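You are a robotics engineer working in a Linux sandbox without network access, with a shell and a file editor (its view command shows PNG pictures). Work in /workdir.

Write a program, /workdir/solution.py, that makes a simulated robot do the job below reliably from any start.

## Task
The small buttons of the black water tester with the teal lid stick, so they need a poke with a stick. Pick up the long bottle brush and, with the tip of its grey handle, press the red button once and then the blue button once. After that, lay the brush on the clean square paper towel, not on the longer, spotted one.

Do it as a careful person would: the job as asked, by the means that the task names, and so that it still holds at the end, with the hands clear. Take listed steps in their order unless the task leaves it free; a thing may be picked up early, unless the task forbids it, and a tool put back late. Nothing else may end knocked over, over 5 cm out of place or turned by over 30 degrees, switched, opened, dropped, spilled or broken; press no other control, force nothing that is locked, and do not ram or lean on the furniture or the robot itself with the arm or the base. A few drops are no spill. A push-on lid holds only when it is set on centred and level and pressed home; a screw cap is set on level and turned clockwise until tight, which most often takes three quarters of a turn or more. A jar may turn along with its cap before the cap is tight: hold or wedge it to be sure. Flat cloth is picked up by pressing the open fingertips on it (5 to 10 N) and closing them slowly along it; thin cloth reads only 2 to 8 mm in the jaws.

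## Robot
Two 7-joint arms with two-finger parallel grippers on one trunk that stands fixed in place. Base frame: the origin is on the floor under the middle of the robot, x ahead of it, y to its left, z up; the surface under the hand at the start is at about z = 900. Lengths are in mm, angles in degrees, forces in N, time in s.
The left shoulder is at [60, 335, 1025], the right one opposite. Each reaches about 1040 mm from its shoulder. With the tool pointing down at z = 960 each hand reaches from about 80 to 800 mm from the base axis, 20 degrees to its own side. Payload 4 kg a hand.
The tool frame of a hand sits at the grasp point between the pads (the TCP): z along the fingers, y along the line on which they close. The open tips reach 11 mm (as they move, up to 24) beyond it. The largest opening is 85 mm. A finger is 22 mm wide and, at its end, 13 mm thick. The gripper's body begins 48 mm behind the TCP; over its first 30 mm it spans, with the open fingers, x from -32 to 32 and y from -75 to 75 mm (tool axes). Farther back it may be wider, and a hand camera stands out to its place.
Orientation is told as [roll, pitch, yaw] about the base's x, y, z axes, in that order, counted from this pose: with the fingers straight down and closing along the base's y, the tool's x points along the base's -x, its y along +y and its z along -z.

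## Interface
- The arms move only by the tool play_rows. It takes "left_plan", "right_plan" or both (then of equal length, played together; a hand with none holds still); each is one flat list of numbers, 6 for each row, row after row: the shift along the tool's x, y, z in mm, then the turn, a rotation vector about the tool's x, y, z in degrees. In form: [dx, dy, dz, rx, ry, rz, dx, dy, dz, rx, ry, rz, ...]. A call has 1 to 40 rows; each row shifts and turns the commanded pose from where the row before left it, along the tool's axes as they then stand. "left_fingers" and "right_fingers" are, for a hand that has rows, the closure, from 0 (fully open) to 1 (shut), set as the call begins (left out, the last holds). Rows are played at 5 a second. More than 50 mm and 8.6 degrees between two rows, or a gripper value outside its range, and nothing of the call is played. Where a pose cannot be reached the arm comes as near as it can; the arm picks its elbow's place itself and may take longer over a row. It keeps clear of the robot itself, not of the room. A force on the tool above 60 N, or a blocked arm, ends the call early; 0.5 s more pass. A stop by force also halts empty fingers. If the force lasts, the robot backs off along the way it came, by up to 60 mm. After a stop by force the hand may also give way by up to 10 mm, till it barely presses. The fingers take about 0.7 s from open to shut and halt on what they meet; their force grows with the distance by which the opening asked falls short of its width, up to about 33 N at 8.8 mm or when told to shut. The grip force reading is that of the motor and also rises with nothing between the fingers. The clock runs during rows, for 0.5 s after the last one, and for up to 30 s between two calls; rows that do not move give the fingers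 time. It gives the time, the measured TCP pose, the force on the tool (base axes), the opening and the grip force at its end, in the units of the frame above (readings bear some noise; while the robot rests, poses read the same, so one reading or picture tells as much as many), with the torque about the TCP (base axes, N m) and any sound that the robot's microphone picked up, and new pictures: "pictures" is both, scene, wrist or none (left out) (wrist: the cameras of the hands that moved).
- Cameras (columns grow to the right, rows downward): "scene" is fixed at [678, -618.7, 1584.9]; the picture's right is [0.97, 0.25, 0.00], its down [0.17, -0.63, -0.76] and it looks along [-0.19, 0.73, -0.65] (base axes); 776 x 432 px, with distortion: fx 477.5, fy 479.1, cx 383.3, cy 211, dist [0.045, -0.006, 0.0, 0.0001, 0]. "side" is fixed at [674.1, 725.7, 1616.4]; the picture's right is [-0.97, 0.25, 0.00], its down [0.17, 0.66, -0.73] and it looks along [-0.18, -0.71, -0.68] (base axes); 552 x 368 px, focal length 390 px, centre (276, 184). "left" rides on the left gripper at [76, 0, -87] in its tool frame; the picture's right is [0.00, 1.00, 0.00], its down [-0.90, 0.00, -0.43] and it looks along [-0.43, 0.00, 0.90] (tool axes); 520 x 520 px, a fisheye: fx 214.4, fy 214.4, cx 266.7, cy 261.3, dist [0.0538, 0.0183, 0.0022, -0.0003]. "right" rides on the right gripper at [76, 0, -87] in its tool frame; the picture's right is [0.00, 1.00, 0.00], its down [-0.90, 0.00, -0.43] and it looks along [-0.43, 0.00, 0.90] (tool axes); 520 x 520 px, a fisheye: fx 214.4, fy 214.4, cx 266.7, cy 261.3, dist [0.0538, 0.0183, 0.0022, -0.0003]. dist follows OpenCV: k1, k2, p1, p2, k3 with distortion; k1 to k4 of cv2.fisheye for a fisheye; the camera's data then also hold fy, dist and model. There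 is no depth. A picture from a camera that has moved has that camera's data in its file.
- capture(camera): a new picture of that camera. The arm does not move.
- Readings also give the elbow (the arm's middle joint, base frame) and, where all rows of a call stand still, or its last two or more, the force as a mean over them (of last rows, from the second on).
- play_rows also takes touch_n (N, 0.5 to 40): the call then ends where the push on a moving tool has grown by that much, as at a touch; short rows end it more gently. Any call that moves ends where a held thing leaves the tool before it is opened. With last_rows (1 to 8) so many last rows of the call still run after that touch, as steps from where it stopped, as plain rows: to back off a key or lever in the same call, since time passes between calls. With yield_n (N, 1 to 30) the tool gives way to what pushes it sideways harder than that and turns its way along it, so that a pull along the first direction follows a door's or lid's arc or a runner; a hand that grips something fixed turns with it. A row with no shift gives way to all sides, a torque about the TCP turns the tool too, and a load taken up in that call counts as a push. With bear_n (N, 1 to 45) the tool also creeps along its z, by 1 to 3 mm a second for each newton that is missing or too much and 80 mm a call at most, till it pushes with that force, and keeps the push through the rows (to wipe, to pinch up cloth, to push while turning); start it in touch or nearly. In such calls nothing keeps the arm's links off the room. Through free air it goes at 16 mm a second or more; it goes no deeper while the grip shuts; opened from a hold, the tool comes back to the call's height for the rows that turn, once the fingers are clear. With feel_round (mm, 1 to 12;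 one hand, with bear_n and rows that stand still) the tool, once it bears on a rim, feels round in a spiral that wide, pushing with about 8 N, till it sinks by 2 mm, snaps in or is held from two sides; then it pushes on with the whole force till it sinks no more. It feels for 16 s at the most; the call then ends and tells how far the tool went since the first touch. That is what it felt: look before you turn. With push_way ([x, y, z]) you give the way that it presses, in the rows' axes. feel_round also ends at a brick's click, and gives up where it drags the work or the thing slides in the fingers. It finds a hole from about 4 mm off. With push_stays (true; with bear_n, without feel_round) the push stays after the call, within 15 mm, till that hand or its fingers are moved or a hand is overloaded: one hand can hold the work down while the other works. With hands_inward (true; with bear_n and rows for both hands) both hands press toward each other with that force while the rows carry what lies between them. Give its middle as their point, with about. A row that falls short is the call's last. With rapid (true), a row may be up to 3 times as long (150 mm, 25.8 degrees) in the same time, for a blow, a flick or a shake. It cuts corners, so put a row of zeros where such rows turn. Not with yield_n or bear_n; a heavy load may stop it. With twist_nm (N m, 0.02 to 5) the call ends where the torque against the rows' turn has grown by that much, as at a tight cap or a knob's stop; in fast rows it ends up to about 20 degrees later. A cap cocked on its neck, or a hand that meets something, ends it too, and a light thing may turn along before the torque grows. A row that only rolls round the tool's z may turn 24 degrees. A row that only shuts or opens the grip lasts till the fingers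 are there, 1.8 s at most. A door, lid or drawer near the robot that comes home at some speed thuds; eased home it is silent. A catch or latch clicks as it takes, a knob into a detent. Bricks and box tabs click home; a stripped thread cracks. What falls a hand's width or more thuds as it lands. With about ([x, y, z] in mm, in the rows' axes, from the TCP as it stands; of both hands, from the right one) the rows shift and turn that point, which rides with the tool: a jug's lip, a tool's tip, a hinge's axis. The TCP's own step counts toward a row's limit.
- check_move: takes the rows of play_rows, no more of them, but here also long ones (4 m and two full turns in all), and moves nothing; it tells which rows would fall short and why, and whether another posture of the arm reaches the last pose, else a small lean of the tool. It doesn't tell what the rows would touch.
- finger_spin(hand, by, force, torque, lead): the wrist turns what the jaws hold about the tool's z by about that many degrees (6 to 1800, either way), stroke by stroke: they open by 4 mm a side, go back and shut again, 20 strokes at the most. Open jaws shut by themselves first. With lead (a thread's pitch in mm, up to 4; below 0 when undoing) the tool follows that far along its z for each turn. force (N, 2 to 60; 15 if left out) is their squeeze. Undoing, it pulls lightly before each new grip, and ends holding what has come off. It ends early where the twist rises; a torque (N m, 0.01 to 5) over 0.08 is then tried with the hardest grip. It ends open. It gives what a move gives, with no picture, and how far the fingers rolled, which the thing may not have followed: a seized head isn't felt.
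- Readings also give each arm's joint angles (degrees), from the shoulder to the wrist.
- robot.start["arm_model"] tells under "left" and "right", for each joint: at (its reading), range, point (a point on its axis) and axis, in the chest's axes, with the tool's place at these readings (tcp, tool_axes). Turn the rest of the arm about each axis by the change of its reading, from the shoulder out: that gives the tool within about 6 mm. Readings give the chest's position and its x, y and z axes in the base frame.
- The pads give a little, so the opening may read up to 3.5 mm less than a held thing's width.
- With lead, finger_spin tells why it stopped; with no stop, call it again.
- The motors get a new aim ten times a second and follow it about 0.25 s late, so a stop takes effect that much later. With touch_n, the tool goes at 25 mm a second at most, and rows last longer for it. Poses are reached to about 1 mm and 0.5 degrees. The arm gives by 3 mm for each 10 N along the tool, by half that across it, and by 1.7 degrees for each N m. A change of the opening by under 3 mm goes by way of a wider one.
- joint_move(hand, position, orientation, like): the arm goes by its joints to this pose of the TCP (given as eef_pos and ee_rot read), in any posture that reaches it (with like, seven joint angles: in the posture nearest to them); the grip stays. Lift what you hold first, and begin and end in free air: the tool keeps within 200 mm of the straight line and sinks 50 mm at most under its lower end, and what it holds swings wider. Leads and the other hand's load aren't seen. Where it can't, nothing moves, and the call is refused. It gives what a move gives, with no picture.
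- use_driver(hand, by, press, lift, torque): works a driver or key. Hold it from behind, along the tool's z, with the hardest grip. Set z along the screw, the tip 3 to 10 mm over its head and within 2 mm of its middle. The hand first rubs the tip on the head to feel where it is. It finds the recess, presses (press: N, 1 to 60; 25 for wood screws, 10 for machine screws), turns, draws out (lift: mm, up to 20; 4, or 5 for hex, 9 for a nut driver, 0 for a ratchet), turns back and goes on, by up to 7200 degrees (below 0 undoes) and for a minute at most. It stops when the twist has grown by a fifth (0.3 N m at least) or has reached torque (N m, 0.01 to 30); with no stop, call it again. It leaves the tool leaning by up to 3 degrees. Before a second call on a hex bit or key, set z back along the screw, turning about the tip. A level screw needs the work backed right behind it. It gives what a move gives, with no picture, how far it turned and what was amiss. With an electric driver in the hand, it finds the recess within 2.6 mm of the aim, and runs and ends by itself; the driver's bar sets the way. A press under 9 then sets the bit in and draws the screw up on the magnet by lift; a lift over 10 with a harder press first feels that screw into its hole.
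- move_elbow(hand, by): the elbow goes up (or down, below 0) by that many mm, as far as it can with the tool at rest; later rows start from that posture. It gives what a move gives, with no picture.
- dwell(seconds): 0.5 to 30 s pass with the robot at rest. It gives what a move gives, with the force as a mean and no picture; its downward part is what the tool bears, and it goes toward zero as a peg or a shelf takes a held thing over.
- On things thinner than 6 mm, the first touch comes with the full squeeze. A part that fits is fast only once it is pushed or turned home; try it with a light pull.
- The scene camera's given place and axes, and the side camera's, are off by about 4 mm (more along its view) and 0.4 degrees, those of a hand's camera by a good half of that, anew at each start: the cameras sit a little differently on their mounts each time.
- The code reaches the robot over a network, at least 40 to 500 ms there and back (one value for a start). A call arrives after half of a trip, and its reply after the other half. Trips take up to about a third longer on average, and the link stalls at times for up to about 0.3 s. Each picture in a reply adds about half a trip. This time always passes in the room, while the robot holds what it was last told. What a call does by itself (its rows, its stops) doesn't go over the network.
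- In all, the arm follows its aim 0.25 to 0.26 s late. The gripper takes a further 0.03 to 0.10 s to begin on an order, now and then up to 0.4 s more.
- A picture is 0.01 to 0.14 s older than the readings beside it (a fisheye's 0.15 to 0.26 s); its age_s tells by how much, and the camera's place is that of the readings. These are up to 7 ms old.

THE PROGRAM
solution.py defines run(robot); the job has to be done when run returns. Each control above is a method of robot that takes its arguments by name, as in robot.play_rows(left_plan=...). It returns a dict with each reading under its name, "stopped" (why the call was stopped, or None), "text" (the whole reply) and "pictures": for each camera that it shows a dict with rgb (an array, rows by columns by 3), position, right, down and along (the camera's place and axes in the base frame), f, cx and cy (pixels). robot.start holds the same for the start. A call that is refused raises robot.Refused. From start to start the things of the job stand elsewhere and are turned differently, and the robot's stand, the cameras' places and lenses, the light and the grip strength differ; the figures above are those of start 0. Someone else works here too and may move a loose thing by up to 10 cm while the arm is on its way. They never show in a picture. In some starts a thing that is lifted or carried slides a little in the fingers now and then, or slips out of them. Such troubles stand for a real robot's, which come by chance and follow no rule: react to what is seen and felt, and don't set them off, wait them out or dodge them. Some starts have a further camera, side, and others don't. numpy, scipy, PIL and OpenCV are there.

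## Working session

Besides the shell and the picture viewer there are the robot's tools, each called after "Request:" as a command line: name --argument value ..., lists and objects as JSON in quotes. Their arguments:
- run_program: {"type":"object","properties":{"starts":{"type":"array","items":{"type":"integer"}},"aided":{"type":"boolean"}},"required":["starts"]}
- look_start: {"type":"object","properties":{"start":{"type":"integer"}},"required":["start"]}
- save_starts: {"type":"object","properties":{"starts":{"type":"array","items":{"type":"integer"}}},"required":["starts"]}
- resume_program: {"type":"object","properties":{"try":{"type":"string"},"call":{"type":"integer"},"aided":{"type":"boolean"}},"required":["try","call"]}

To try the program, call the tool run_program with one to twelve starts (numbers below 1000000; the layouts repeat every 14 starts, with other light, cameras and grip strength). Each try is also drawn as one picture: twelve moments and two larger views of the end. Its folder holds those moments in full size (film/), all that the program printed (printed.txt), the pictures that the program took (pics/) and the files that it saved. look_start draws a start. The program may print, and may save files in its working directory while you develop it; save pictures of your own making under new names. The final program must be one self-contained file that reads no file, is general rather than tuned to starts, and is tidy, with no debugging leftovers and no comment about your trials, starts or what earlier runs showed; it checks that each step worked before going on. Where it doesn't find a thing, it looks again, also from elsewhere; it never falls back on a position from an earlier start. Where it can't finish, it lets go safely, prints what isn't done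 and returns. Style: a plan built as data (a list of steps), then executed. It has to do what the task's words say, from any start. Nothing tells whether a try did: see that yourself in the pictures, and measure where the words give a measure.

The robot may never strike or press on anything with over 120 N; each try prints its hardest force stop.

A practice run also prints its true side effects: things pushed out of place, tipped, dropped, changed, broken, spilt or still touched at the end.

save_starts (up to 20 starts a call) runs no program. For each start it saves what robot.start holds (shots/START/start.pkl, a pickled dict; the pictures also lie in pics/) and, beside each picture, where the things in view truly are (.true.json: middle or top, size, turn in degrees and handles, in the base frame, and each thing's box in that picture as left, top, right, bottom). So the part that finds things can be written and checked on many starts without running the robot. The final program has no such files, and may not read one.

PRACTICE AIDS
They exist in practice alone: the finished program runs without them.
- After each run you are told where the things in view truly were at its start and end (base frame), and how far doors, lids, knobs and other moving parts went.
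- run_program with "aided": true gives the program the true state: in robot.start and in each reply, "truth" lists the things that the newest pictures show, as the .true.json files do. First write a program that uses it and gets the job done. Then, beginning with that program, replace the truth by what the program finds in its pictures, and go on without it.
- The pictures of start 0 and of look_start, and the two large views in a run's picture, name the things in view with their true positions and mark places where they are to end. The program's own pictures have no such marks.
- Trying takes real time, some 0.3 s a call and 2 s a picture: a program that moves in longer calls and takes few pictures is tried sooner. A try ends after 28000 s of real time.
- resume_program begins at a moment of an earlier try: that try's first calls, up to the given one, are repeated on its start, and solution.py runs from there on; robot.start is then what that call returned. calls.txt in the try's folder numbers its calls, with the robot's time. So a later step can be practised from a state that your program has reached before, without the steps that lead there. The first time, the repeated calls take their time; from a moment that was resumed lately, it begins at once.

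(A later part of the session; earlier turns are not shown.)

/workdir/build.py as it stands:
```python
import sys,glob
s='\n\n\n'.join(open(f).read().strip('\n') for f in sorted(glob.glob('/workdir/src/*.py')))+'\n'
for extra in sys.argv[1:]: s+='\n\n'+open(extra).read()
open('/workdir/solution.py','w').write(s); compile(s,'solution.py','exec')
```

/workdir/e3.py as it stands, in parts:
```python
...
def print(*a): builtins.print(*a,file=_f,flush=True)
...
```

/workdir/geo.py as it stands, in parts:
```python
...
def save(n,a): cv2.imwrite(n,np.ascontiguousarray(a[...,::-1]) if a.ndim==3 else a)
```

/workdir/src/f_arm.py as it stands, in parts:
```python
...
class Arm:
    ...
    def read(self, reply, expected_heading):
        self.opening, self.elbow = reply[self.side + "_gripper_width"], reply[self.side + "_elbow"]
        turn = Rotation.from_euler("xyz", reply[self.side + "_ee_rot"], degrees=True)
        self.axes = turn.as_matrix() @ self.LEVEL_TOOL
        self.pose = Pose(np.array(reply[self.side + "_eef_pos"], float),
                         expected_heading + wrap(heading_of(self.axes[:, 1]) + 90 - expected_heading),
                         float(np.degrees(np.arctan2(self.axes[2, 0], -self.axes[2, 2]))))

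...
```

```bash
cd /workdir && ls && cat r5.py && cat x7.py && ls tries 2>/dev/null | tail -5
```

```text
a.txt
b.txt
build.py
crutch.py
data.py
e1.py
e10.py
e11.py
e12.py
e13.py
e14.py
e2.py
e3.py
e4.py
e5.py
e6.py
e7.py
e8.py
e9.py
e9h.py
geo.py
hd.py
kin.py
lib0.py
m0.png
m1.png
m2.png
mont.py
pics
r2.py
r3.py
r4.py
r5.py
runs
sheet.py
shim.py
shots
sol_039.py
sol_old.py
solution.py
src
src_bak1
src_bak2
src_bak3
src_bak4
start0
t1.py
t10.py
t11.py
t12.py
t13.py
t14.py
t15.py
t16.py
t17.py
t18.py
t19.py
t2.py
t20.py
t21.py
t22.py
t23.py
t3.py
t4.py
t5.py
t6.py
t7.py
t8.py
t9.py
tab.py
u1.py
u2.py
u3.py
u4.npy
u4.py
u5.py
u6.py
u7.py
u8.py
u9.py
v.py
vis.py
x1.py
x2.py
x3.py
x4.py
x5.py
x6.py
x7.py
x8.py
z.png
z.py
z2.png
import numpy as np,glob,sys
np.set_printoptions(linewidth=200,suppress=True)
A=[]
for f in sorted(glob.glob('runs/04[23]_*/res.txt')):
    if not open(f).read().strip(): continue
    a=np.loadtxt(f,ndmin=2); A.append(np.c_[a,np.full(len(a),int(f[14:17]))])
a=np.vstack(A); bad=(a[:,2]==0)|(a[:,3]!=1)|(a[:,4]!=0)
print('h var tog c1 c2 F dz open hv grip i slide cm stop pitch start'); print(a[bad])
for name,c,edges in(('open',7,[0,22.5,23.5,24.1,30]),('pitch',14,[0,66,70,74,78,82,86,100]),('i',10,[0,1,2,4,8,12,30]),('slide',11,[-9,-.5,0.3,1,2,99]),('F',5,[-9,12,15,18,21,40])):
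    print(name,' '.join(f'{lo}:{bad[k].sum()}/{k.sum()}' for lo,hi in zip(edges,edges[1:]) for k in [(a[:,c]>=lo)&(a[:,c]<hi)]))
for s in np.unique(a[:,-1]):
    m=(a[:,-1]==s)&(a[:,1]==0); print(s,bad[a[:,-1]==s].sum(),m.sum(),'F',np.median(a[m,5]).round(1),'dz-h',np.median(a[m,6]-a[m,0]).round(1),'pitch',np.percentile(a[m,14],[10,50,90]).round(),'open',np.percentile(a[m,7],[10,50,90]).round(1))
VARS=[(-28,),(-44,18)]
N=160
def run(robot):
    job=Job(robot); out=[]; L=job.left; rng=np.random.default_rng(int(abs(robot.start['right_eef_pos'][0]*1e2))); grip=0
    def look():
        r=robot.capture(camera='right'); tr=r['truth']; tr=tr['things'] if isinstance(tr,dict) else tr
        t=[t for t in tr if t['name']=='bottle brush'][0]; v=View(r['pictures']['right'],85,job.right.mount_offset)
        return int(display_text(v,job.tester).sum()>60),t['handles'][0][2]-55-L.pose.position[2],v
    while len(out)<N and grip<25:
        grip+=1
        try:
            job.survey(); job.take_brush(); job.face_tester(); job.aim('red',30.)
            s,dz,v=look(); dz0=dz
            for i in range(20):
                h=rng.uniform(-1,7); k=len(out)%len(VARS)
                if i%3==0:
                    seen=fit_held(v,L.brush,L.axes[:,1])
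                    if seen.score>.6: L.hold(seen)
                c0=job.clicks
                g=job.pointing((0,0,h)); g.position[2]=969+h-dz
                L.move(g,pace=25.); h=L.pose.position[2]+dz-969; z0=L.pose.position[2]; hv=L.brush.tip[2]-969; cm=job.clicks-c0
                u=np.r_[L.axes[2],0,0,0]
                r=job.call('play_rows',left_plan=np.ravel([d*u for d in VARS[k]]+[STILL,STILL]).tolist()); c1=job.clicks-c0; z1=L.pose.position[2]
                L.jab(42.); d0=dz; b,dz,v=look()
                out.append((h,k,b!=s,c1,job.clicks-c0-c1,r['left_force'][2],z0-z1,L.opening,hv,grip,i,dz-d0,cm,bool(r['stopped']),L.pose.pitch)); s=b
                if dz-dz0>14 or L.opening<22.5 or len(out)>=N: break
            L.move(job.pointing(TIP_PASSES),job.pointing(TIP_STANDS,STAND_HEADING))
        except (Setback,robot.Refused) as e: pass
        job.let_go()
    np.savetxt('res.txt',out,'%.1f'); print(len(out),grip)
```

```bash
cd /workdir && cat > r6.py <<'E'
import numpy as np,glob
A=[]
for f in sorted(glob.glob('runs/04[23]_*/res.txt')):
    if not open(f).read().strip(): continue
    A.append(np.loadtxt(f,ndmin=2))
a=np.vstack(A); bad=(a[:,2]==0)|(a[:,3]!=1)|(a[:,4]!=0)|(a[:,12]!=0)
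for var in (0,1):
  m=a[:,1]==var
  e=[-9,-1,0,1,2,3,4,5,6,9]
  print(var,' '.join(f'{lo}:{bad[k].sum()}/{k.sum()}' for lo,hi in zip(e,e[1:]) for k in [m&(a[:,0]>=lo)&(a[:,0]<hi)]))
k=a[:,10]%3==0
print('hv-h',np.percentile((a[k,8]-a[k,0]),[1,5,25,50,75,95,99]))
E
python r6.py; grep -n "aim(button, 2.0)" src/*
```

```text
0 -9:1/24 -1:0/38 0:0/52 1:0/60 2:4/66 3:0/58 4:1/68 5:2/66 6:1/68
1 -9:0/19 -1:1/28 0:1/59 1:0/73 2:0/66 3:1/58 4:2/75 5:1/47 6:1/72
hv-h [-1.567 -1.1   -0.375  0.25   0.8    1.5    2.067]
src/g_job.py:186:                self.aim(button, 2.0)
```

```bash
cd /workdir && sed -i 's/self.aim(button, 2.0)/self.aim(button, 1.0)/' src/g_job.py && python build.py && awk 'length>120' solution.py | wc -l && python -c "import solution"
```

```text
0
```

Request:
run_program --starts '[300,301,302,303,304,305,306,307,308,309,310,311]'

```text
start 300: the program ran to its end; ended at 101 s after 57 calls; force stops 0; side effects: none; picture: runs/044_start300/film.png
truly, at the start (base frame, mm): bottle brush middle [519.0, 183.0, 932.0], turned -21.0 degrees; power button middle [830.0, 105.0, 966.0], slid to -0.0 (shut 0.0, open 3.0); zero button middle [830.0, 148.0, 966.0], slid to -0.0 (shut 0.0, open 3.0); spare paper towel middle [500.0, 400.0, 900.0]; pool thermometer middle [704.0, -100.0, 907.0], turned -70.0 degrees; chlorine comparator middle [678.0, 504.0, 947.0], turned -96.0 degrees; tablet tub middle [684.0, -230.0, 930.0], turned -90.0 degrees; read button middle [830.0, 55.0, 966.0], slid to -0.0 (shut 0.0, open 3.0); chlorine tablet middle [712.0, -230.0, 911.0], turned -90.0 degrees; chlorine tablet middle [684.0, -258.0, 911.0], turned -90.0 degrees; spare sample bottle cap middle [824.0, -220.0, 1023.0], turned -84.0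 degrees; yellow dropper cap middle [790.0, 460.0, 971.0], turned -82.0 degrees; yellow dropper cap middle [790.0, 390.0, 971.0], turned -85.0 degrees; red dropper cap middle [790.0, 530.0, 971.0], turned -79.0 degrees; spare sample bottle middle [824.0, -220.0, 964.0], turned -84.0 degrees; dpd buffer dropper middle [790.0, 460.0, 940.0], turned -82.0 degrees
truly, at the end (base frame, mm): bottle brush middle [504.0, 400.0, 933.0], turned -47.0 degrees; power button middle [830.0, 105.0, 966.0], slid to -0.0 (shut 0.0, open 3.0); zero button middle [830.0, 148.0, 966.0], slid to -0.0 (shut 0.0, open 3.0); spare paper towel middle [500.0, 400.0, 900.0]; tablet tub middle [684.0, -230.0, 930.0], turned -90.0 degrees; chlorine tablet middle [684.0, -202.0, 911.0], turned -90.0 degrees; chlorine tablet middle [684.0, -258.0, 911.0], turned -90.0 degrees; chlorine tablet middle [712.0, -230.0, 911.0], turned -90.0 degrees; pool thermometer middle [704.0, -100.0, 907.0], turned -70.0 degrees
truly, parts that move: power button slides from 0 (shut) to 3 (open) mm: -0 at the start, -0 to 3 on the way, -0 at the end; zero button slides from 0 (shut) to 3 (open) mm: -0 at the start, -0 to 3 on the way, -0 at the end; read button slides from 0 (shut) to 3 (open) mm: -0 at the start, -0 to -0 on the way, -0 at the end; photometer lid turns from 0 (shut) to 88 (open) degrees: -0 at the start, -0 to -0 on the way, -0 at the end; right test bench cupboard door turns from 0 (shut) to 94 (open) degrees: 0 at the start, 0 to 0 on the way, 0 at the end; top right test bench drawer slides from 0 (shut) to 655 (open) mm: 0 at the start, 0 to 0 on the way, 0 at the end; left test bench cupboard door turns from 0 (shut) to 94 (open) degrees: 0 at the start, 0 to 0 on the way, 0 at the end
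Done: both buttons are pressed and the brush lies on the clean towel.

start 301: the program ran to its end; ended at 161 s after 80 calls; force stops 0; side effects: none; picture: runs/044_start301/film.png
truly, at the start (base frame, mm): bottle brush middle [543.0, 133.0, 932.0], turned 173.0 degrees; power button middle [830.0, 55.0, 966.0], slid to -0.0 (shut 0.0, open 3.0); zero button middle [830.0, 98.0, 966.0], slid to -0.0 (shut 0.0, open 3.0); spare paper towel middle [500.0, 350.0, 900.0]; pool thermometer middle [730.0, -178.0, 907.0], turned -70.0 degrees; chlorine comparator middle [678.0, 454.0, 947.0], turned -96.0 degrees; chlorine tablet middle [710.0, -280.0, 911.0], turned -90.0 degrees; read button middle [830.0, 5.0, 966.0], slid to -0.0 (shut 0.0, open 3.0); chlorine tablet middle [682.0, -308.0, 911.0], turned -90.0 degrees; tablet tub middle [710.0, -308.0, 930.0], turned -90.0 degrees
truly, at the end (base frame, mm): bottle brush middle [503.0, 343.0, 933.0], turned -47.0 degrees; power button middle [830.0, 55.0, 966.0], slid to -0.0 (shut 0.0, open 3.0); zero button middle [830.0, 98.0, 966.0], slid to -0.0 (shut 0.0, open 3.0); spare paper towel middle [500.0, 350.0, 900.0]; chlorine tablet middle [682.0, -308.0, 911.0], turned -90.0 degrees; chlorine tablet middle [710.0, -280.0, 911.0], turned -90.0 degrees; tablet tub middle [710.0, -308.0, 930.0], turned -90.0 degrees; pool thermometer middle [730.0, -178.0, 907.0], turned -70.0 degrees; chlorine tablet middle [710.0, -336.0, 911.0], turned -90.0 degrees
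truly, parts that move: power button slides from 0 (shut) to 3 (open) mm: -0 at the start, -0 to 3 on the way, -0 at the end; zero button slides from 0 (shut) to 3 (open) mm: -0 at the start, -0 to 3 on the way, -0 at the end; read button slides from 0 (shut) to 3 (open) mm: -0 at the start, -0 to -0 on the way, -0 at the end; photometer lid turns from 0 (shut) to 88 (open) degrees: -0 at the start, -0 to -0 on the way, -0 at the end; left test bench cupboard door turns from 0 (shut) to 94 (open) degrees: 0 at the start, 0 to 0 on the way, 0 at the end
Setback: the brush is not where it was seen.
Done: both buttons are pressed and the brush lies on the clean towel.

start 302: the program ran to its end; ended at 112 s after 57 calls; force stops 0; side effects: none; picture: runs/044_start302/film.png
truly, at the start (base frame, mm): bottle brush middle [570.0, 185.0, 932.0], turned 11.0 degrees; power button middle [880.0, 105.0, 966.0], slid to -0.0 (shut 0.0, open 3.0); zero button middle [880.0, 148.0, 966.0], slid to -0.0 (shut 0.0, open 3.0); spare paper towel middle [550.0, 400.0, 900.0]; chlorine tablet middle [732.0, -188.0, 911.0], turned -90.0 degrees
truly, at the end (base frame, mm): bottle brush middle [554.0, 402.0, 933.0], turned -46.0 degrees; power button middle [880.0, 105.0, 966.0], slid to -0.0 (shut 0.0, open 3.0); zero button middle [880.0, 148.0, 966.0], slid to -0.0 (shut 0.0, open 3.0); spare paper towel middle [551.0, 399.0, 900.0]; chlorine tablet middle [732.0, -188.0, 911.0], turned -90.0 degrees
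truly, parts that move: power button slides from 0 (shut) to 3 (open) mm: -0 at the start, -0 to 3 on the way, -0 at the end; zero button slides from 0 (shut) to 3 (open) mm: -0 at the start, -0 to 3 on the way, -0 at the end; read button slides from 0 (shut) to 3 (open) mm: -0 at the start, -0 to -0 on the way, -0 at the end; photometer lid turns from 0 (shut) to 88 (open) degrees: -0 at the start, -0 to -0 on the way, -0 at the end; top right test bench drawer slides from 0 (shut) to 655 (open) mm: 0 at the start, 0 to 0 on the way, 0 at the end; right test bench cupboard door turns from 0 (shut) to 94 (open) degrees: 0 at the start, 0 to 0 on the way, 0 at the end; left test bench cupboard door turns from 0 (shut) to 94 (open) degrees: 0 at the start, 0 to 0 on the way, 0 at the end
Done: both buttons are pressed and the brush lies on the clean towel.

start 303: the program ran to its end; ended at 113 s after 58 calls; force stops 0; side effects: none; picture: runs/044_start303/film.png
truly, at the start (base frame, mm): bottle brush middle [469.0, -58.0, 932.0], turned 102.0 degrees; power button middle [780.0, 105.0, 966.0], slid to -0.0 (shut 0.0, open 3.0); zero button middle [780.0, 148.0, 966.0], slid to -0.0 (shut 0.0, open 3.0); spare paper towel middle [450.0, 400.0, 900.0]; chlorine comparator middle [628.0, 504.0, 947.0], turned -96.0 degrees; yellow dropper cap middle [740.0, 390.0, 971.0], turned -85.0 degrees; chlorine tablet middle [617.0, -202.0, 911.0], turned -90.0 degrees; tablet tub middle [617.0, -230.0, 930.0], turned -90.0 degrees; pool thermometer middle [637.0, -100.0, 907.0], turned -70.0 degrees; yellow dropper cap middle [740.0, 460.0, 971.0], turned -82.0 degrees; dpd dye dropper middle [740.0, 390.0, 940.0], turned -85.0 degrees; chlorine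 tablet middle [617.0, -258.0, 911.0], turned -90.0 degrees; chlorine tablet middle [645.0, -230.0, 911.0], turned -90.0 degrees; dpd buffer dropper middle [740.0, 460.0, 940.0], turned -82.0 degrees; red dropper cap middle [740.0, 530.0, 971.0], turned -79.0 degrees; phenol red dropper middle [740.0, 530.0, 940.0], turned -79.0 degrees
truly, at the end (base frame, mm): bottle brush middle [454.0, 395.0, 933.0], turned -50.0 degrees; power button middle [780.0, 105.0, 966.0], slid to -0.0 (shut 0.0, open 3.0); zero button middle [780.0, 148.0, 966.0], slid to -0.0 (shut 0.0, open 3.0); spare paper towel middle [450.0, 400.0, 900.0]; chlorine tablet middle [589.0, -230.0, 911.0], turned -90.0 degrees; tablet tub middle [617.0, -230.0, 930.0], turned -90.0 degrees; chlorine tablet middle [617.0, -202.0, 911.0], turned -90.0 degrees; chlorine tablet middle [617.0, -258.0, 911.0], turned -90.0 degrees; chlorine tablet middle [645.0, -230.0, 911.0], turned -90.0 degrees; pool thermometer middle [637.0, -100.0, 907.0], turned -70.0 degrees; spare sample bottle cap middle [757.0, -220.0, 1023.0], turned -84.0 degrees; spare sample bottle middle [757.0, -220.0, 964.0], turned -84.0 degrees
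truly, parts that move: power button slides from 0 (shut) to 3 (open) mm: -0 at the start, -0 to 3 on the way, -0 at the end; zero button slides from 0 (shut) to 3 (open) mm: -0 at the start, -0 to 3 on the way, -0 at the end; read button slides from 0 (shut) to 3 (open) mm: -0 at the start, -0 to -0 on the way, -0 at the end; photometer lid turns from 0 (shut) to 88 (open) degrees: -0 at the start, -0 to -0 on the way, -0 at the end; left test bench cupboard door turns from 0 (shut) to 94 (open) degrees: 0 at the start, 0 to 0 on the way, 0 at the end
Done: both buttons are pressed and the brush lies on the clean towel.

start 304: the program ran to its end; ended at 184 s after 100 calls; force stops 0; side effects: none; picture: runs/044_start304/film.png
truly, at the start (base frame, mm): bottle brush middle [410.0, 12.0, 932.0], turned -84.0 degrees; power button middle [780.0, 55.0, 966.0], slid to -0.0 (shut 0.0, open 3.0); zero button middle [780.0, 98.0, 966.0], slid to -0.0 (shut 0.0, open 3.0); spare paper towel middle [450.0, 350.0, 900.0]; chlorine tablet middle [695.0, -280.0, 911.0], turned -90.0 degrees; pool thermometer middle [743.0, -150.0, 907.0], turned -70.0 degrees; chlorine tablet middle [723.0, -252.0, 911.0], turned -90.0 degrees; tablet tub middle [723.0, -280.0, 930.0], turned -90.0 degrees; read button middle [780.0, 5.0, 966.0], slid to -0.0 (shut 0.0, open 3.0); chlorine comparator middle [628.0, 454.0, 947.0], turned -96.0 degrees; chlorine tablet middle [723.0, -308.0, 911.0], turned -90.0 degrees; yellow dropper cap middle [740.0, 340.0, 971.0], turned -85.0 degrees; chlorine tablet middle [751.0, -280.0, 911.0], turned -90.0 degrees; top right test bench drawer middle [651.0, -163.0, 769.0], slid to 0.0 (shut 0.0, open 655.0); dpd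 dye dropper middle [740.0, 340.0, 940.0], turned -85.0 degrees; yellow dropper cap middle [740.0, 410.0, 971.0], turned -82.0 degrees
truly, at the end (base frame, mm): bottle brush middle [451.0, 349.0, 933.0], turned -47.0 degrees; power button middle [780.0, 55.0, 966.0], slid to -0.0 (shut 0.0, open 3.0); zero button middle [780.0, 98.0, 966.0], slid to -0.0 (shut 0.0, open 3.0); spare paper towel middle [450.0, 350.0, 900.0]; chlorine tablet middle [695.0, -280.0, 911.0], turned -90.0 degrees; chlorine comparator middle [628.0, 454.0, 947.0], turned -96.0 degrees; tablet tub middle [723.0, -280.0, 930.0], turned -90.0 degrees; chlorine tablet middle [723.0, -252.0, 911.0], turned -90.0 degrees; yellow dropper cap middle [740.0, 340.0, 971.0], turned -85.0 degrees
truly, parts that move: power button slides from 0 (shut) to 3 (open) mm: -0 at the start, -0 to 3 on the way, -0 at the end; zero button slides from 0 (shut) to 3 (open) mm: -0 at the start, -0 to 3 on the way, -0 at the end; read button slides from 0 (shut) to 3 (open) mm: -0 at the start, -0 to -0 on the way, -0 at the end; top right test bench drawer slides from 0 (shut) to 655 (open) mm: 0 at the start, 0 to 0 on the way, 0 at the end; photometer lid turns from 0 (shut) to 88 (open) degrees: -0 at the start, -0 to -0 on the way, 0 at the end; left test bench cupboard door turns from 0 (shut) to 94 (open) degrees: 0 at the start, 0 to 0 on the way, 0 at the end
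Setback: the tip does not stay over the button.
Done: both buttons are pressed and the brush lies on the clean towel.

start 305: the program ran to its end; ended at 121 s after 65 calls; force stops 0; side effects: none; picture: runs/044_start305/film.png
truly, at the start (base frame, mm): bottle brush middle [518.0, -93.0, 932.0], turned -162.0 degrees; power button middle [830.0, 55.0, 966.0], slid to -0.0 (shut 0.0, open 3.0); zero button middle [830.0, 98.0, 966.0], slid to -0.0 (shut 0.0, open 3.0); spare paper towel middle [500.0, 350.0, 900.0]; pool thermometer middle [780.0, -150.0, 907.0], turned -70.0 degrees; tablet tub middle [760.0, -280.0, 930.0], turned -90.0 degrees; read button middle [830.0, 5.0, 966.0], slid to -0.0 (shut 0.0, open 3.0); chlorine tablet middle [760.0, -308.0, 911.0], turned -90.0 degrees; top right test bench drawer middle [701.0, -163.0, 769.0], slid to 0.0 (shut 0.0, open 655.0); chlorine tablet middle [788.0, -280.0, 911.0], turned -90.0 degrees
truly, at the end (base frame, mm): bottle brush middle [501.0, 346.0, 933.0], turned -47.0 degrees; power button middle [830.0, 55.0, 966.0], slid to -0.0 (shut 0.0, open 3.0); zero button middle [830.0, 98.0, 966.0], slid to -0.0 (shut 0.0, open 3.0); spare paper towel middle [500.0, 349.0, 900.0]; chlorine comparator middle [678.0, 454.0, 947.0], turned -96.0 degrees; yellow dropper cap middle [790.0, 410.0, 971.0], turned -82.0 degrees; red dropper cap middle [790.0, 480.0, 971.0], turned -79.0 degrees; yellow dropper cap middle [790.0, 340.0, 971.0], turned -85.0 degrees; dpd buffer dropper middle [790.0, 410.0, 940.0], turned -82.0 degrees; phenol red dropper middle [790.0, 480.0, 940.0], turned -79.0 degrees; dpd dye dropper middle [790.0, 340.0, 940.0], turned -85.0 degrees; read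 button middle [830.0, 5.0, 966.0], slid to -0.0 (shut 0.0, open 3.0)
truly, parts that move: power button slides from 0 (shut) to 3 (open) mm: -0 at the start, -0 to 3 on the way, -0 at the end; zero button slides from 0 (shut) to 3 (open) mm: -0 at the start, -0 to 3 on the way, -0 at the end; read button slides from 0 (shut) to 3 (open) mm: -0 at the start, -0 to -0 on the way, -0 at the end; top right test bench drawer slides from 0 (shut) to 655 (open) mm: 0 at the start, 0 to 0 on the way, 0 at the end; photometer lid turns from 0 (shut) to 88 (open) degrees: -0 at the start, -0 to -0 on the way, -0 at the end; left test bench cupboard door turns from 0 (shut) to 94 (open) degrees: 0 at the start, 0 to 0 on the way, 0 at the end
The red button clicked, but the display did not change.
The blue button clicked, but the display did not change.
Done: both buttons are pressed and the brush lies on the clean towel.

start 306: the program ran to its end; ended at 147 s after 83 calls; force stops 0; side effects: none; picture: runs/044_start306/film.png
truly, at the start (base frame, mm): bottle brush middle [652.0, 56.0, 932.0], turned -7.0 degrees; power button middle [880.0, 55.0, 966.0], slid to -0.0 (shut 0.0, open 3.0); zero button middle [880.0, 98.0, 966.0], slid to -0.0 (shut 0.0, open 3.0); spare paper towel middle [550.0, 350.0, 900.0]
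truly, at the end (base frame, mm): bottle brush middle [552.0, 349.0, 933.0], turned -47.0 degrees; power button middle [880.0, 55.0, 966.0], slid to -0.0 (shut 0.0, open 3.0); zero button middle [880.0, 98.0, 966.0], slid to -0.0 (shut 0.0, open 3.0); spare paper towel middle [550.0, 350.0, 900.0]; tablet tub middle [693.0, -280.0, 930.0], turned -90.0 degrees; chlorine tablet middle [693.0, -252.0, 911.0], turned -90.0 degrees; chlorine tablet middle [693.0, -308.0, 911.0], turned -90.0 degrees; pool thermometer middle [713.0, -150.0, 907.0], turned -70.0 degrees; chlorine tablet middle [721.0, -280.0, 911.0], turned -90.0 degrees
truly, parts that move: power button slides from 0 (shut) to 3 (open) mm: -0 at the start, -0 to 3 on the way, -0 at the end; zero button slides from 0 (shut) to 3 (open) mm: -0 at the start, -0 to 3 on the way, -0 at the end; read button slides from 0 (shut) to 3 (open) mm: -0 at the start, -0 to -0 on the way, -0 at the end; photometer lid turns from 0 (shut) to 88 (open) degrees: -0 at the start, -0 to -0 on the way, -0 at the end; top right test bench drawer slides from 0 (shut) to 655 (open) mm: 0 at the start, 0 to 0 on the way, 0 at the end; left test bench cupboard door turns from 0 (shut) to 94 (open) degrees: 0 at the start, 0 to 0 on the way, 0 at the end
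Done: both buttons are pressed and the brush lies on the clean towel.

start 307: the program ran to its end; ended at 151 s after 74 calls; force stops 0; side effects: none; picture: runs/044_start307/film.png
truly, at the start (base frame, mm): bottle brush middle [583.0, -4.0, 932.0], turned -168.0 degrees; power button middle [830.0, 105.0, 966.0], slid to -0.0 (shut 0.0, open 3.0); zero button middle [830.0, 148.0, 966.0], slid to -0.0 (shut 0.0, open 3.0); spare paper towel middle [500.0, 400.0, 900.0]
truly, at the end (base frame, mm): bottle brush middle [502.0, 398.0, 933.0], turned -47.0 degrees; power button middle [830.0, 105.0, 966.0], slid to -0.0 (shut 0.0, open 3.0); zero button middle [830.0, 148.0, 966.0], slid to -0.0 (shut 0.0, open 3.0); spare paper towel middle [500.0, 400.0, 900.0]; tablet tub middle [710.0, -268.0, 930.0], turned -90.0 degrees; chlorine tablet middle [710.0, -240.0, 911.0], turned -90.0 degrees; chlorine tablet middle [710.0, -296.0, 911.0], turned -90.0 degrees
truly, parts that move: power button slides from 0 (shut) to 3 (open) mm: -0 at the start, -0 to 3 on the way, -0 at the end; zero button slides from 0 (shut) to 3 (open) mm: -0 at the start, -0 to 3 on the way, -0 at the end; read button slides from 0 (shut) to 3 (open) mm: -0 at the start, -0 to -0 on the way, -0 at the end; photometer lid turns from 0 (shut) to 88 (open) degrees: -0 at the start, -0 to -0 on the way, -0 at the end; left test bench cupboard door turns from 0 (shut) to 94 (open) degrees: 0 at the start, 0 to 0 on the way, 0 at the end
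Setback: the brush is not where it was seen.
Done: both buttons are pressed and the brush lies on the clean towel.

start 308: the program ran to its end; ended at 145 s after 78 calls; force stops 0; side effects: none; picture: runs/044_start308/film.png
truly, at the start (base frame, mm): bottle brush middle [493.0, -115.0, 932.0], turned 119.0 degrees; power button middle [830.0, 105.0, 966.0], slid to -0.0 (shut 0.0, open 3.0); zero button middle [830.0, 148.0, 966.0], slid to -0.0 (shut 0.0, open 3.0); spare paper towel middle [500.0, 400.0, 900.0]; pool thermometer middle [730.0, -156.0, 907.0], turned -70.0 degrees; chlorine tablet middle [682.0, -286.0, 911.0], turned -90.0 degrees; chlorine comparator middle [678.0, 504.0, 947.0], turned -96.0 degrees; chlorine tablet middle [710.0, -258.0, 911.0], turned -90.0 degrees
truly, at the end (base frame, mm): bottle brush middle [508.0, 411.0, 923.0], turned -53.0 degrees; power button middle [830.0, 105.0, 966.0], slid to -0.0 (shut 0.0, open 3.0); zero button middle [830.0, 148.0, 966.0], slid to -0.0 (shut 0.0, open 3.0); spare paper towel middle [500.0, 400.0, 900.0]; chlorine tablet middle [682.0, -286.0, 911.0], turned -90.0 degrees; tablet tub middle [710.0, -286.0, 930.0], turned -90.0 degrees; chlorine tablet middle [710.0, -258.0, 911.0], turned -90.0 degrees; chlorine tablet middle [710.0, -314.0, 911.0], turned -90.0 degrees; pool thermometer middle [730.0, -156.0, 907.0], turned -70.0 degrees
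truly, parts that move: power button slides from 0 (shut) to 3 (open) mm: -0 at the start, -0 to 3 on the way, -0 at the end; zero button slides from 0 (shut) to 3 (open) mm: -0 at the start, -0 to 3 on the way, -0 at the end; read button slides from 0 (shut) to 3 (open) mm: -0 at the start, -0 to -0 on the way, -0 at the end; photometer lid turns from 0 (shut) to 88 (open) degrees: -0 at the start, -0 to -0 on the way, -0 at the end; left test bench cupboard door turns from 0 (shut) to 94 (open) degrees: 0 at the start, 0 to 0 on the way, 0 at the end
Setback: the brush slipped out of the fingers.
Done: both buttons are pressed and the brush lies on the clean towel.

start 309: the program ran to its end; ended at 150 s after 82 calls; force stops 0; side effects: none; picture: runs/044_start309/film.png
truly, at the start (base frame, mm): bottle brush middle [490.0, 163.0, 932.0], turned 175.0 degrees; power button middle [830.0, 105.0, 966.0], slid to -0.0 (shut 0.0, open 3.0); zero button middle [830.0, 148.0, 966.0], slid to -0.0 (shut 0.0, open 3.0); spare paper towel middle [500.0, 400.0, 900.0]; pool thermometer middle [793.0, -100.0, 907.0], turned -70.0 degrees; tablet tub middle [773.0, -230.0, 930.0], turned -90.0 degrees; read button middle [830.0, 55.0, 966.0], slid to -0.0 (shut 0.0, open 3.0); chlorine tablet middle [773.0, -258.0, 911.0], turned -90.0 degrees
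truly, at the end (base frame, mm): bottle brush middle [503.0, 401.0, 933.0], turned -49.0 degrees; power button middle [830.0, 105.0, 966.0], slid to -0.0 (shut 0.0, open 3.0); zero button middle [830.0, 148.0, 966.0], slid to -0.0 (shut 0.0, open 3.0); spare paper towel middle [501.0, 399.0, 900.0]
truly, parts that move: power button slides from 0 (shut) to 3 (open) mm: -0 at the start, -0 to 3 on the way, -0 at the end; zero button slides from 0 (shut) to 3 (open) mm: -0 at the start, -0 to 3 on the way, -0 at the end; read button slides from 0 (shut) to 3 (open) mm: -0 at the start, -0 to -0 on the way, -0 at the end; photometer lid turns from 0 (shut) to 88 (open) degrees: -0 at the start, -0 to -0 on the way, -0 at the end; left test bench cupboard door turns from 0 (shut) to 94 (open) degrees: 0 at the start, 0 to 0 on the way, 0 at the end
Setback: the brush is not where it was seen.
Done: both buttons are pressed and the brush lies on the clean towel.

start 310: the program ran to its end; ended at 117 s after 58 calls; force stops 0; side effects: none; picture: runs/044_start310/film.png
truly, at the start (base frame, mm): bottle brush middle [568.0, -117.0, 932.0], turned 83.0 degrees; power button middle [880.0, 55.0, 966.0], slid to -0.0 (shut 0.0, open 3.0); zero button middle [880.0, 98.0, 966.0], slid to -0.0 (shut 0.0, open 3.0); spare paper towel middle [550.0, 350.0, 900.0]; pool thermometer middle [780.0, -203.0, 907.0], turned -70.0 degrees; tablet tub middle [760.0, -333.0, 930.0], turned -90.0 degrees
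truly, at the end (base frame, mm): bottle brush middle [555.0, 353.0, 933.0], turned -46.0 degrees; power button middle [880.0, 55.0, 966.0], slid to -0.0 (shut 0.0, open 3.0); zero button middle [880.0, 98.0, 966.0], slid to -0.0 (shut 0.0, open 3.0); spare paper towel middle [550.0, 350.0, 900.0]
truly, parts that move: power button slides from 0 (shut) to 3 (open) mm: -0 at the start, -0 to 3 on the way, -0 at the end; zero button slides from 0 (shut) to 3 (open) mm: -0 at the start, -0 to 3 on the way, -0 at the end; top right test bench drawer slides from 0 (shut) to 655 (open) mm: 0 at the start, 0 to 0 on the way, 0 at the end; read button slides from 0 (shut) to 3 (open) mm: -0 at the start, -0 to -0 on the way, -0 at the end; second right test bench drawer slides from 0 (shut) to 655 (open) mm: 0 at the start, 0 to 0 on the way, 0 at the end; photometer lid turns from 0 (shut) to 88 (open) degrees: -0 at the start, -0 to -0 on the way, -0 at the end; left test bench cupboard door turns from 0 (shut) to 94 (open) degrees: 0 at the start, 0 to 0 on the way, 0 at the end
Done: both buttons are pressed and the brush lies on the clean towel.

start 311: the program ran to its end; ended at 110 s after 56 calls; force stops 0; side effects: none; picture: runs/044_start311/film.png
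truly, at the start (base frame, mm): bottle brush middle [589.0, 140.0, 932.0], turned -159.0 degrees; power button middle [830.0, 55.0, 966.0], slid to -0.0 (shut 0.0, open 3.0); zero button middle [830.0, 98.0, 966.0], slid to -0.0 (shut 0.0, open 3.0); spare paper towel middle [500.0, 350.0, 900.0]
truly, at the end (base frame, mm): bottle brush middle [502.0, 348.0, 933.0], turned -47.0 degrees; power button middle [830.0, 55.0, 966.0], slid to -0.0 (shut 0.0, open 3.0); zero button middle [830.0, 98.0, 966.0], slid to -0.0 (shut 0.0, open 3.0); spare paper towel middle [500.0, 350.0, 900.0]; chlorine tablet middle [710.0, -313.0, 911.0], turned -90.0 degrees; tablet tub middle [710.0, -341.0, 930.0], turned -90.0 degrees; pool thermometer middle [730.0, -211.0, 907.0], turned -70.0 degrees
truly, parts that move: power button slides from 0 (shut) to 3 (open) mm: -0 at the start, -0 to 3 on the way, -0 at the end; zero button slides from 0 (shut) to 3 (open) mm: -0 at the start, -0 to 3 on the way, -0 at the end; read button slides from 0 (shut) to 3 (open) mm: -0 at the start, -0 to -0 on the way, -0 at the end; photometer lid turns from 0 (shut) to 88 (open) degrees: -0 at the start, -0 to -0 on the way, -0 at the end; left test bench cupboard door turns from 0 (shut) to 94 (open) degrees: 0 at the start, 0 to 0 on the way, 0 at the end
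Done: both buttons are pressed and the brush lies on the clean towel.
```

View /workdir/runs/044_start305/film.png

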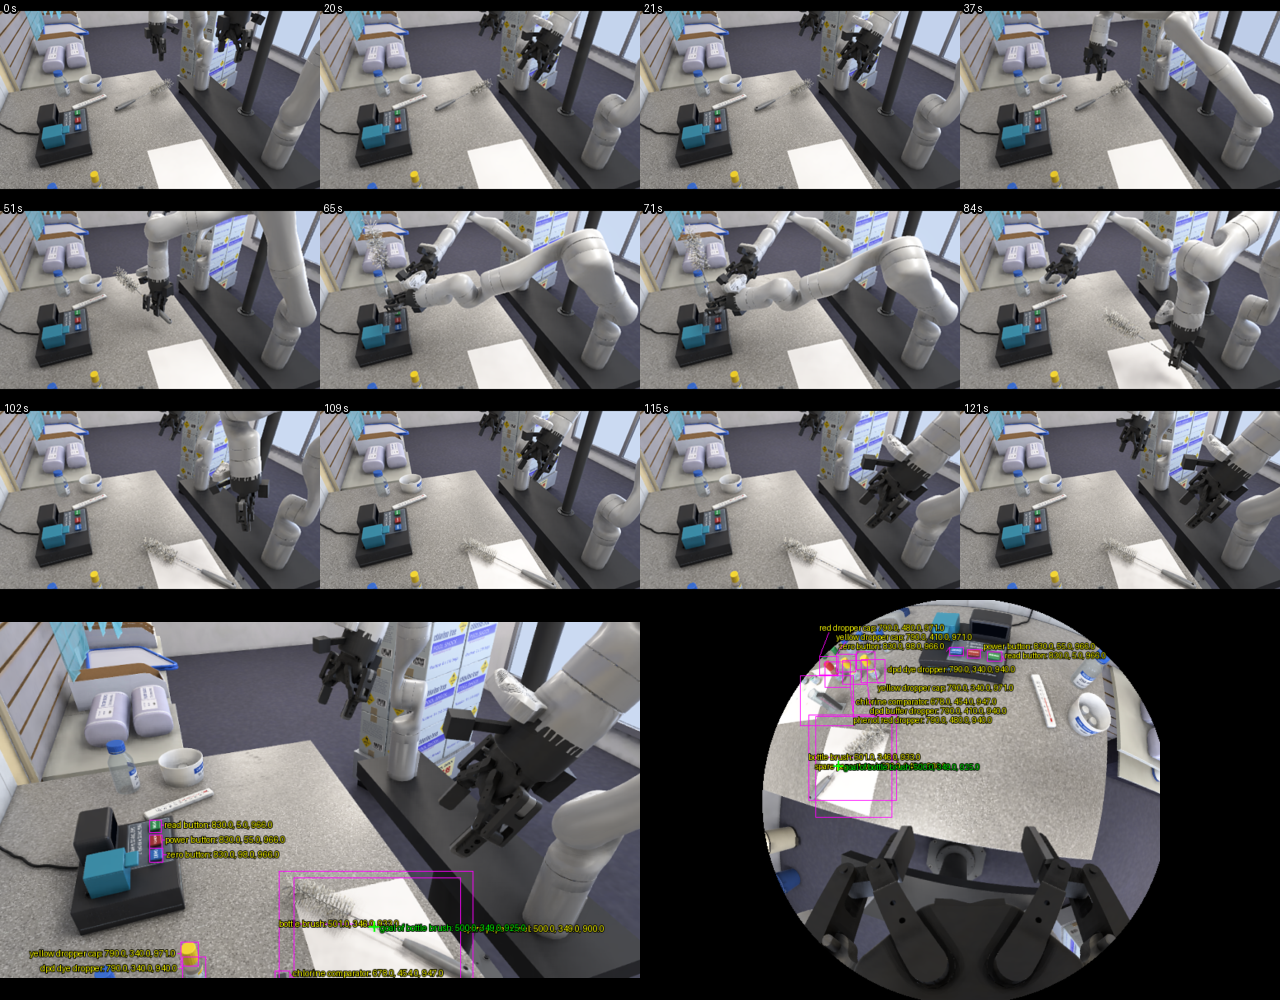

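View /workdir/runs/044_start308/film.png

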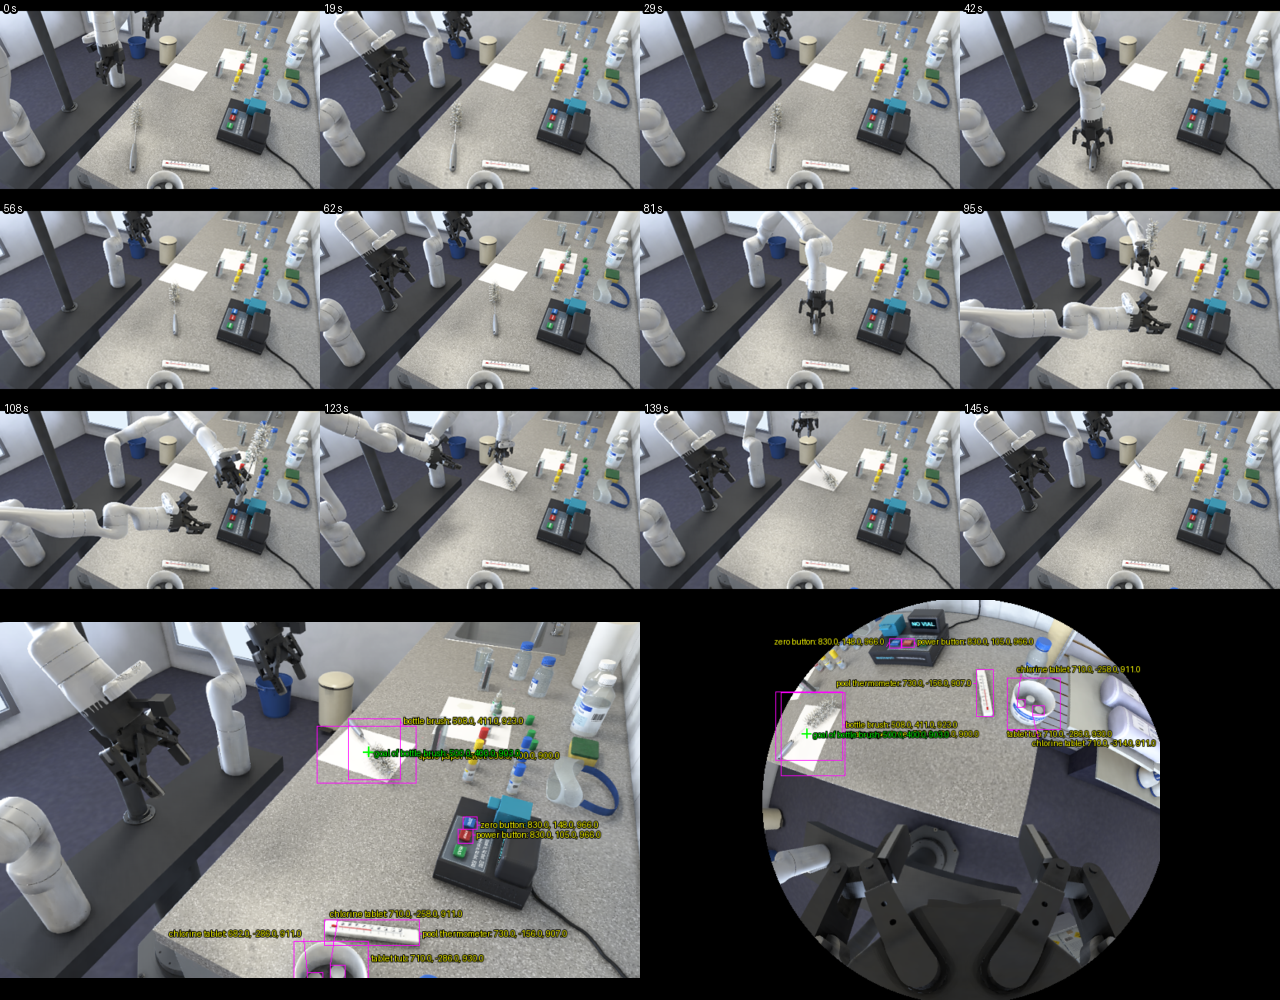

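```bash
cd /workdir/runs/044_start305 && ls . pics && cut -c1-260 calls.txt | sed -n 25,66p
```

```text
.:
calls.txt
film
film.png
pics
printed.txt
solution.py

pics:
000_left.json
000_left.png
000_right.json
000_right.png
000_scene.json
000_scene.png
000_side.json
000_side.png
007_left.json
007_left.png
008_right.json
008_right.png
009_scene.json
009_scene.png
010_side.json
010_side.png
017_left.json
017_left.png
019_left.json
019_left.png
022_left.json
022_left.png
031_right.json
031_right.png
034_right.json
034_right.png
037_right.json
037_right.png
039_right.json
039_right.png
043_right.json
043_right.png
045_right.json
045_right.png
047_right.json
047_right.png
051_right.json
051_right.png
056_right.json
056_right.png
068_left.json
068_left.png
069_right.json
069_right.png
070_scene.json
070_scene.png
071_side.json
071_side.png
077_left.json
077_left.png
078_right.json
078_right.png
079_scene.json
079_scene.png
080_side.json
080_side.png
25 61.0 s play_rows
26 63.0 s play_rows
27 63.1 s capture
28 65.1 s play_rows
29 65.2 s capture
30 67.5 s play_rows
31 67.6 s capture
32 69.8 s play_rows
33 71.2 s play_rows
34 71.3 s capture
35 72.8 s play_rows
36 72.9 s capture
37 74.9 s play_rows
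38 75.0 s capture
39 77.2 s play_rows
40 78.5 s play_rows
41 78.6 s capture
42 81.4 s play_rows
43 84.2 s play_rows
44 87.3 s play_rows
45 87.4 s capture
46 89.1 s play_rows
47 93.2 s play_rows
48 95.0 s play_rows
49 97.3 s play_rows
50 102.0 s joint_move
51 103.1 s play_rows
52 107.8 s joint_move
53 108.9 s play_rows
54 109.0 s capture
55 109.2 s capture
56 109.4 s capture
57 109.5 s capture
58 115.4 s joint_move
59 116.5 s play_rows
60 118.8 s joint_move
61 119.8 s play_rows
62 119.9 s capture
63 120.1 s capture
64 120.3 s capture
65 120.5 s capture
```

```bash
cd /workdir && python - <<'E'
from PIL import Image
d='runs/044_start305/pics/'
n=['034','037','039','043','045','047']
W=Image.new('RGB',(3*520,2*440))
for i,k in enumerate(n):
    im=Image.open(d+k+'_right.png').crop((140,130,400,350)).resize((520,440),Image.LANCZOS)
    W.paste(im,(i%3*520,i//3*440))
W.save('z.png')
E
cat runs/044_start305/pics/039_right.json; cat x6.py | head -50; cat x5.py | head -40
```

```text
{"position": [694.3, -138.5, 1148.6], "right": [0.7519, -0.6592, 0.0033], "down": [-0.4443, -0.5106, -0.7362], "along": [0.487, 0.5521, -0.6768], "f": 214.4, "cx": 266.7, "cy": 261.3, "fy": 214.4, "dist": [0.0538, 0.0183, 0.0022, -0.0003], "model": "fisheye", "age_s": 0.215}WORKING_TILTS=(5.0,)
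def run(robot):
    s=robot.start
    print({k:s[k] for k in s if k.startswith('left')})
    L=Arm.__new__(Arm); L.side='left'; L.read(s,-55.)
    print(L.pose)
    for i in range(4):
        u=np.r_[L.axes[2],0,0,0]
        r=robot.play_rows(left_plan=[0.]*18); L.read(r,-55.)
        print(r['left_eef_pos'],r['left_ee_rot'],r['left_force'],r['left_joint angles'],r['left_elbow'],r.get('heard'))
    robot.capture(camera='right')
```

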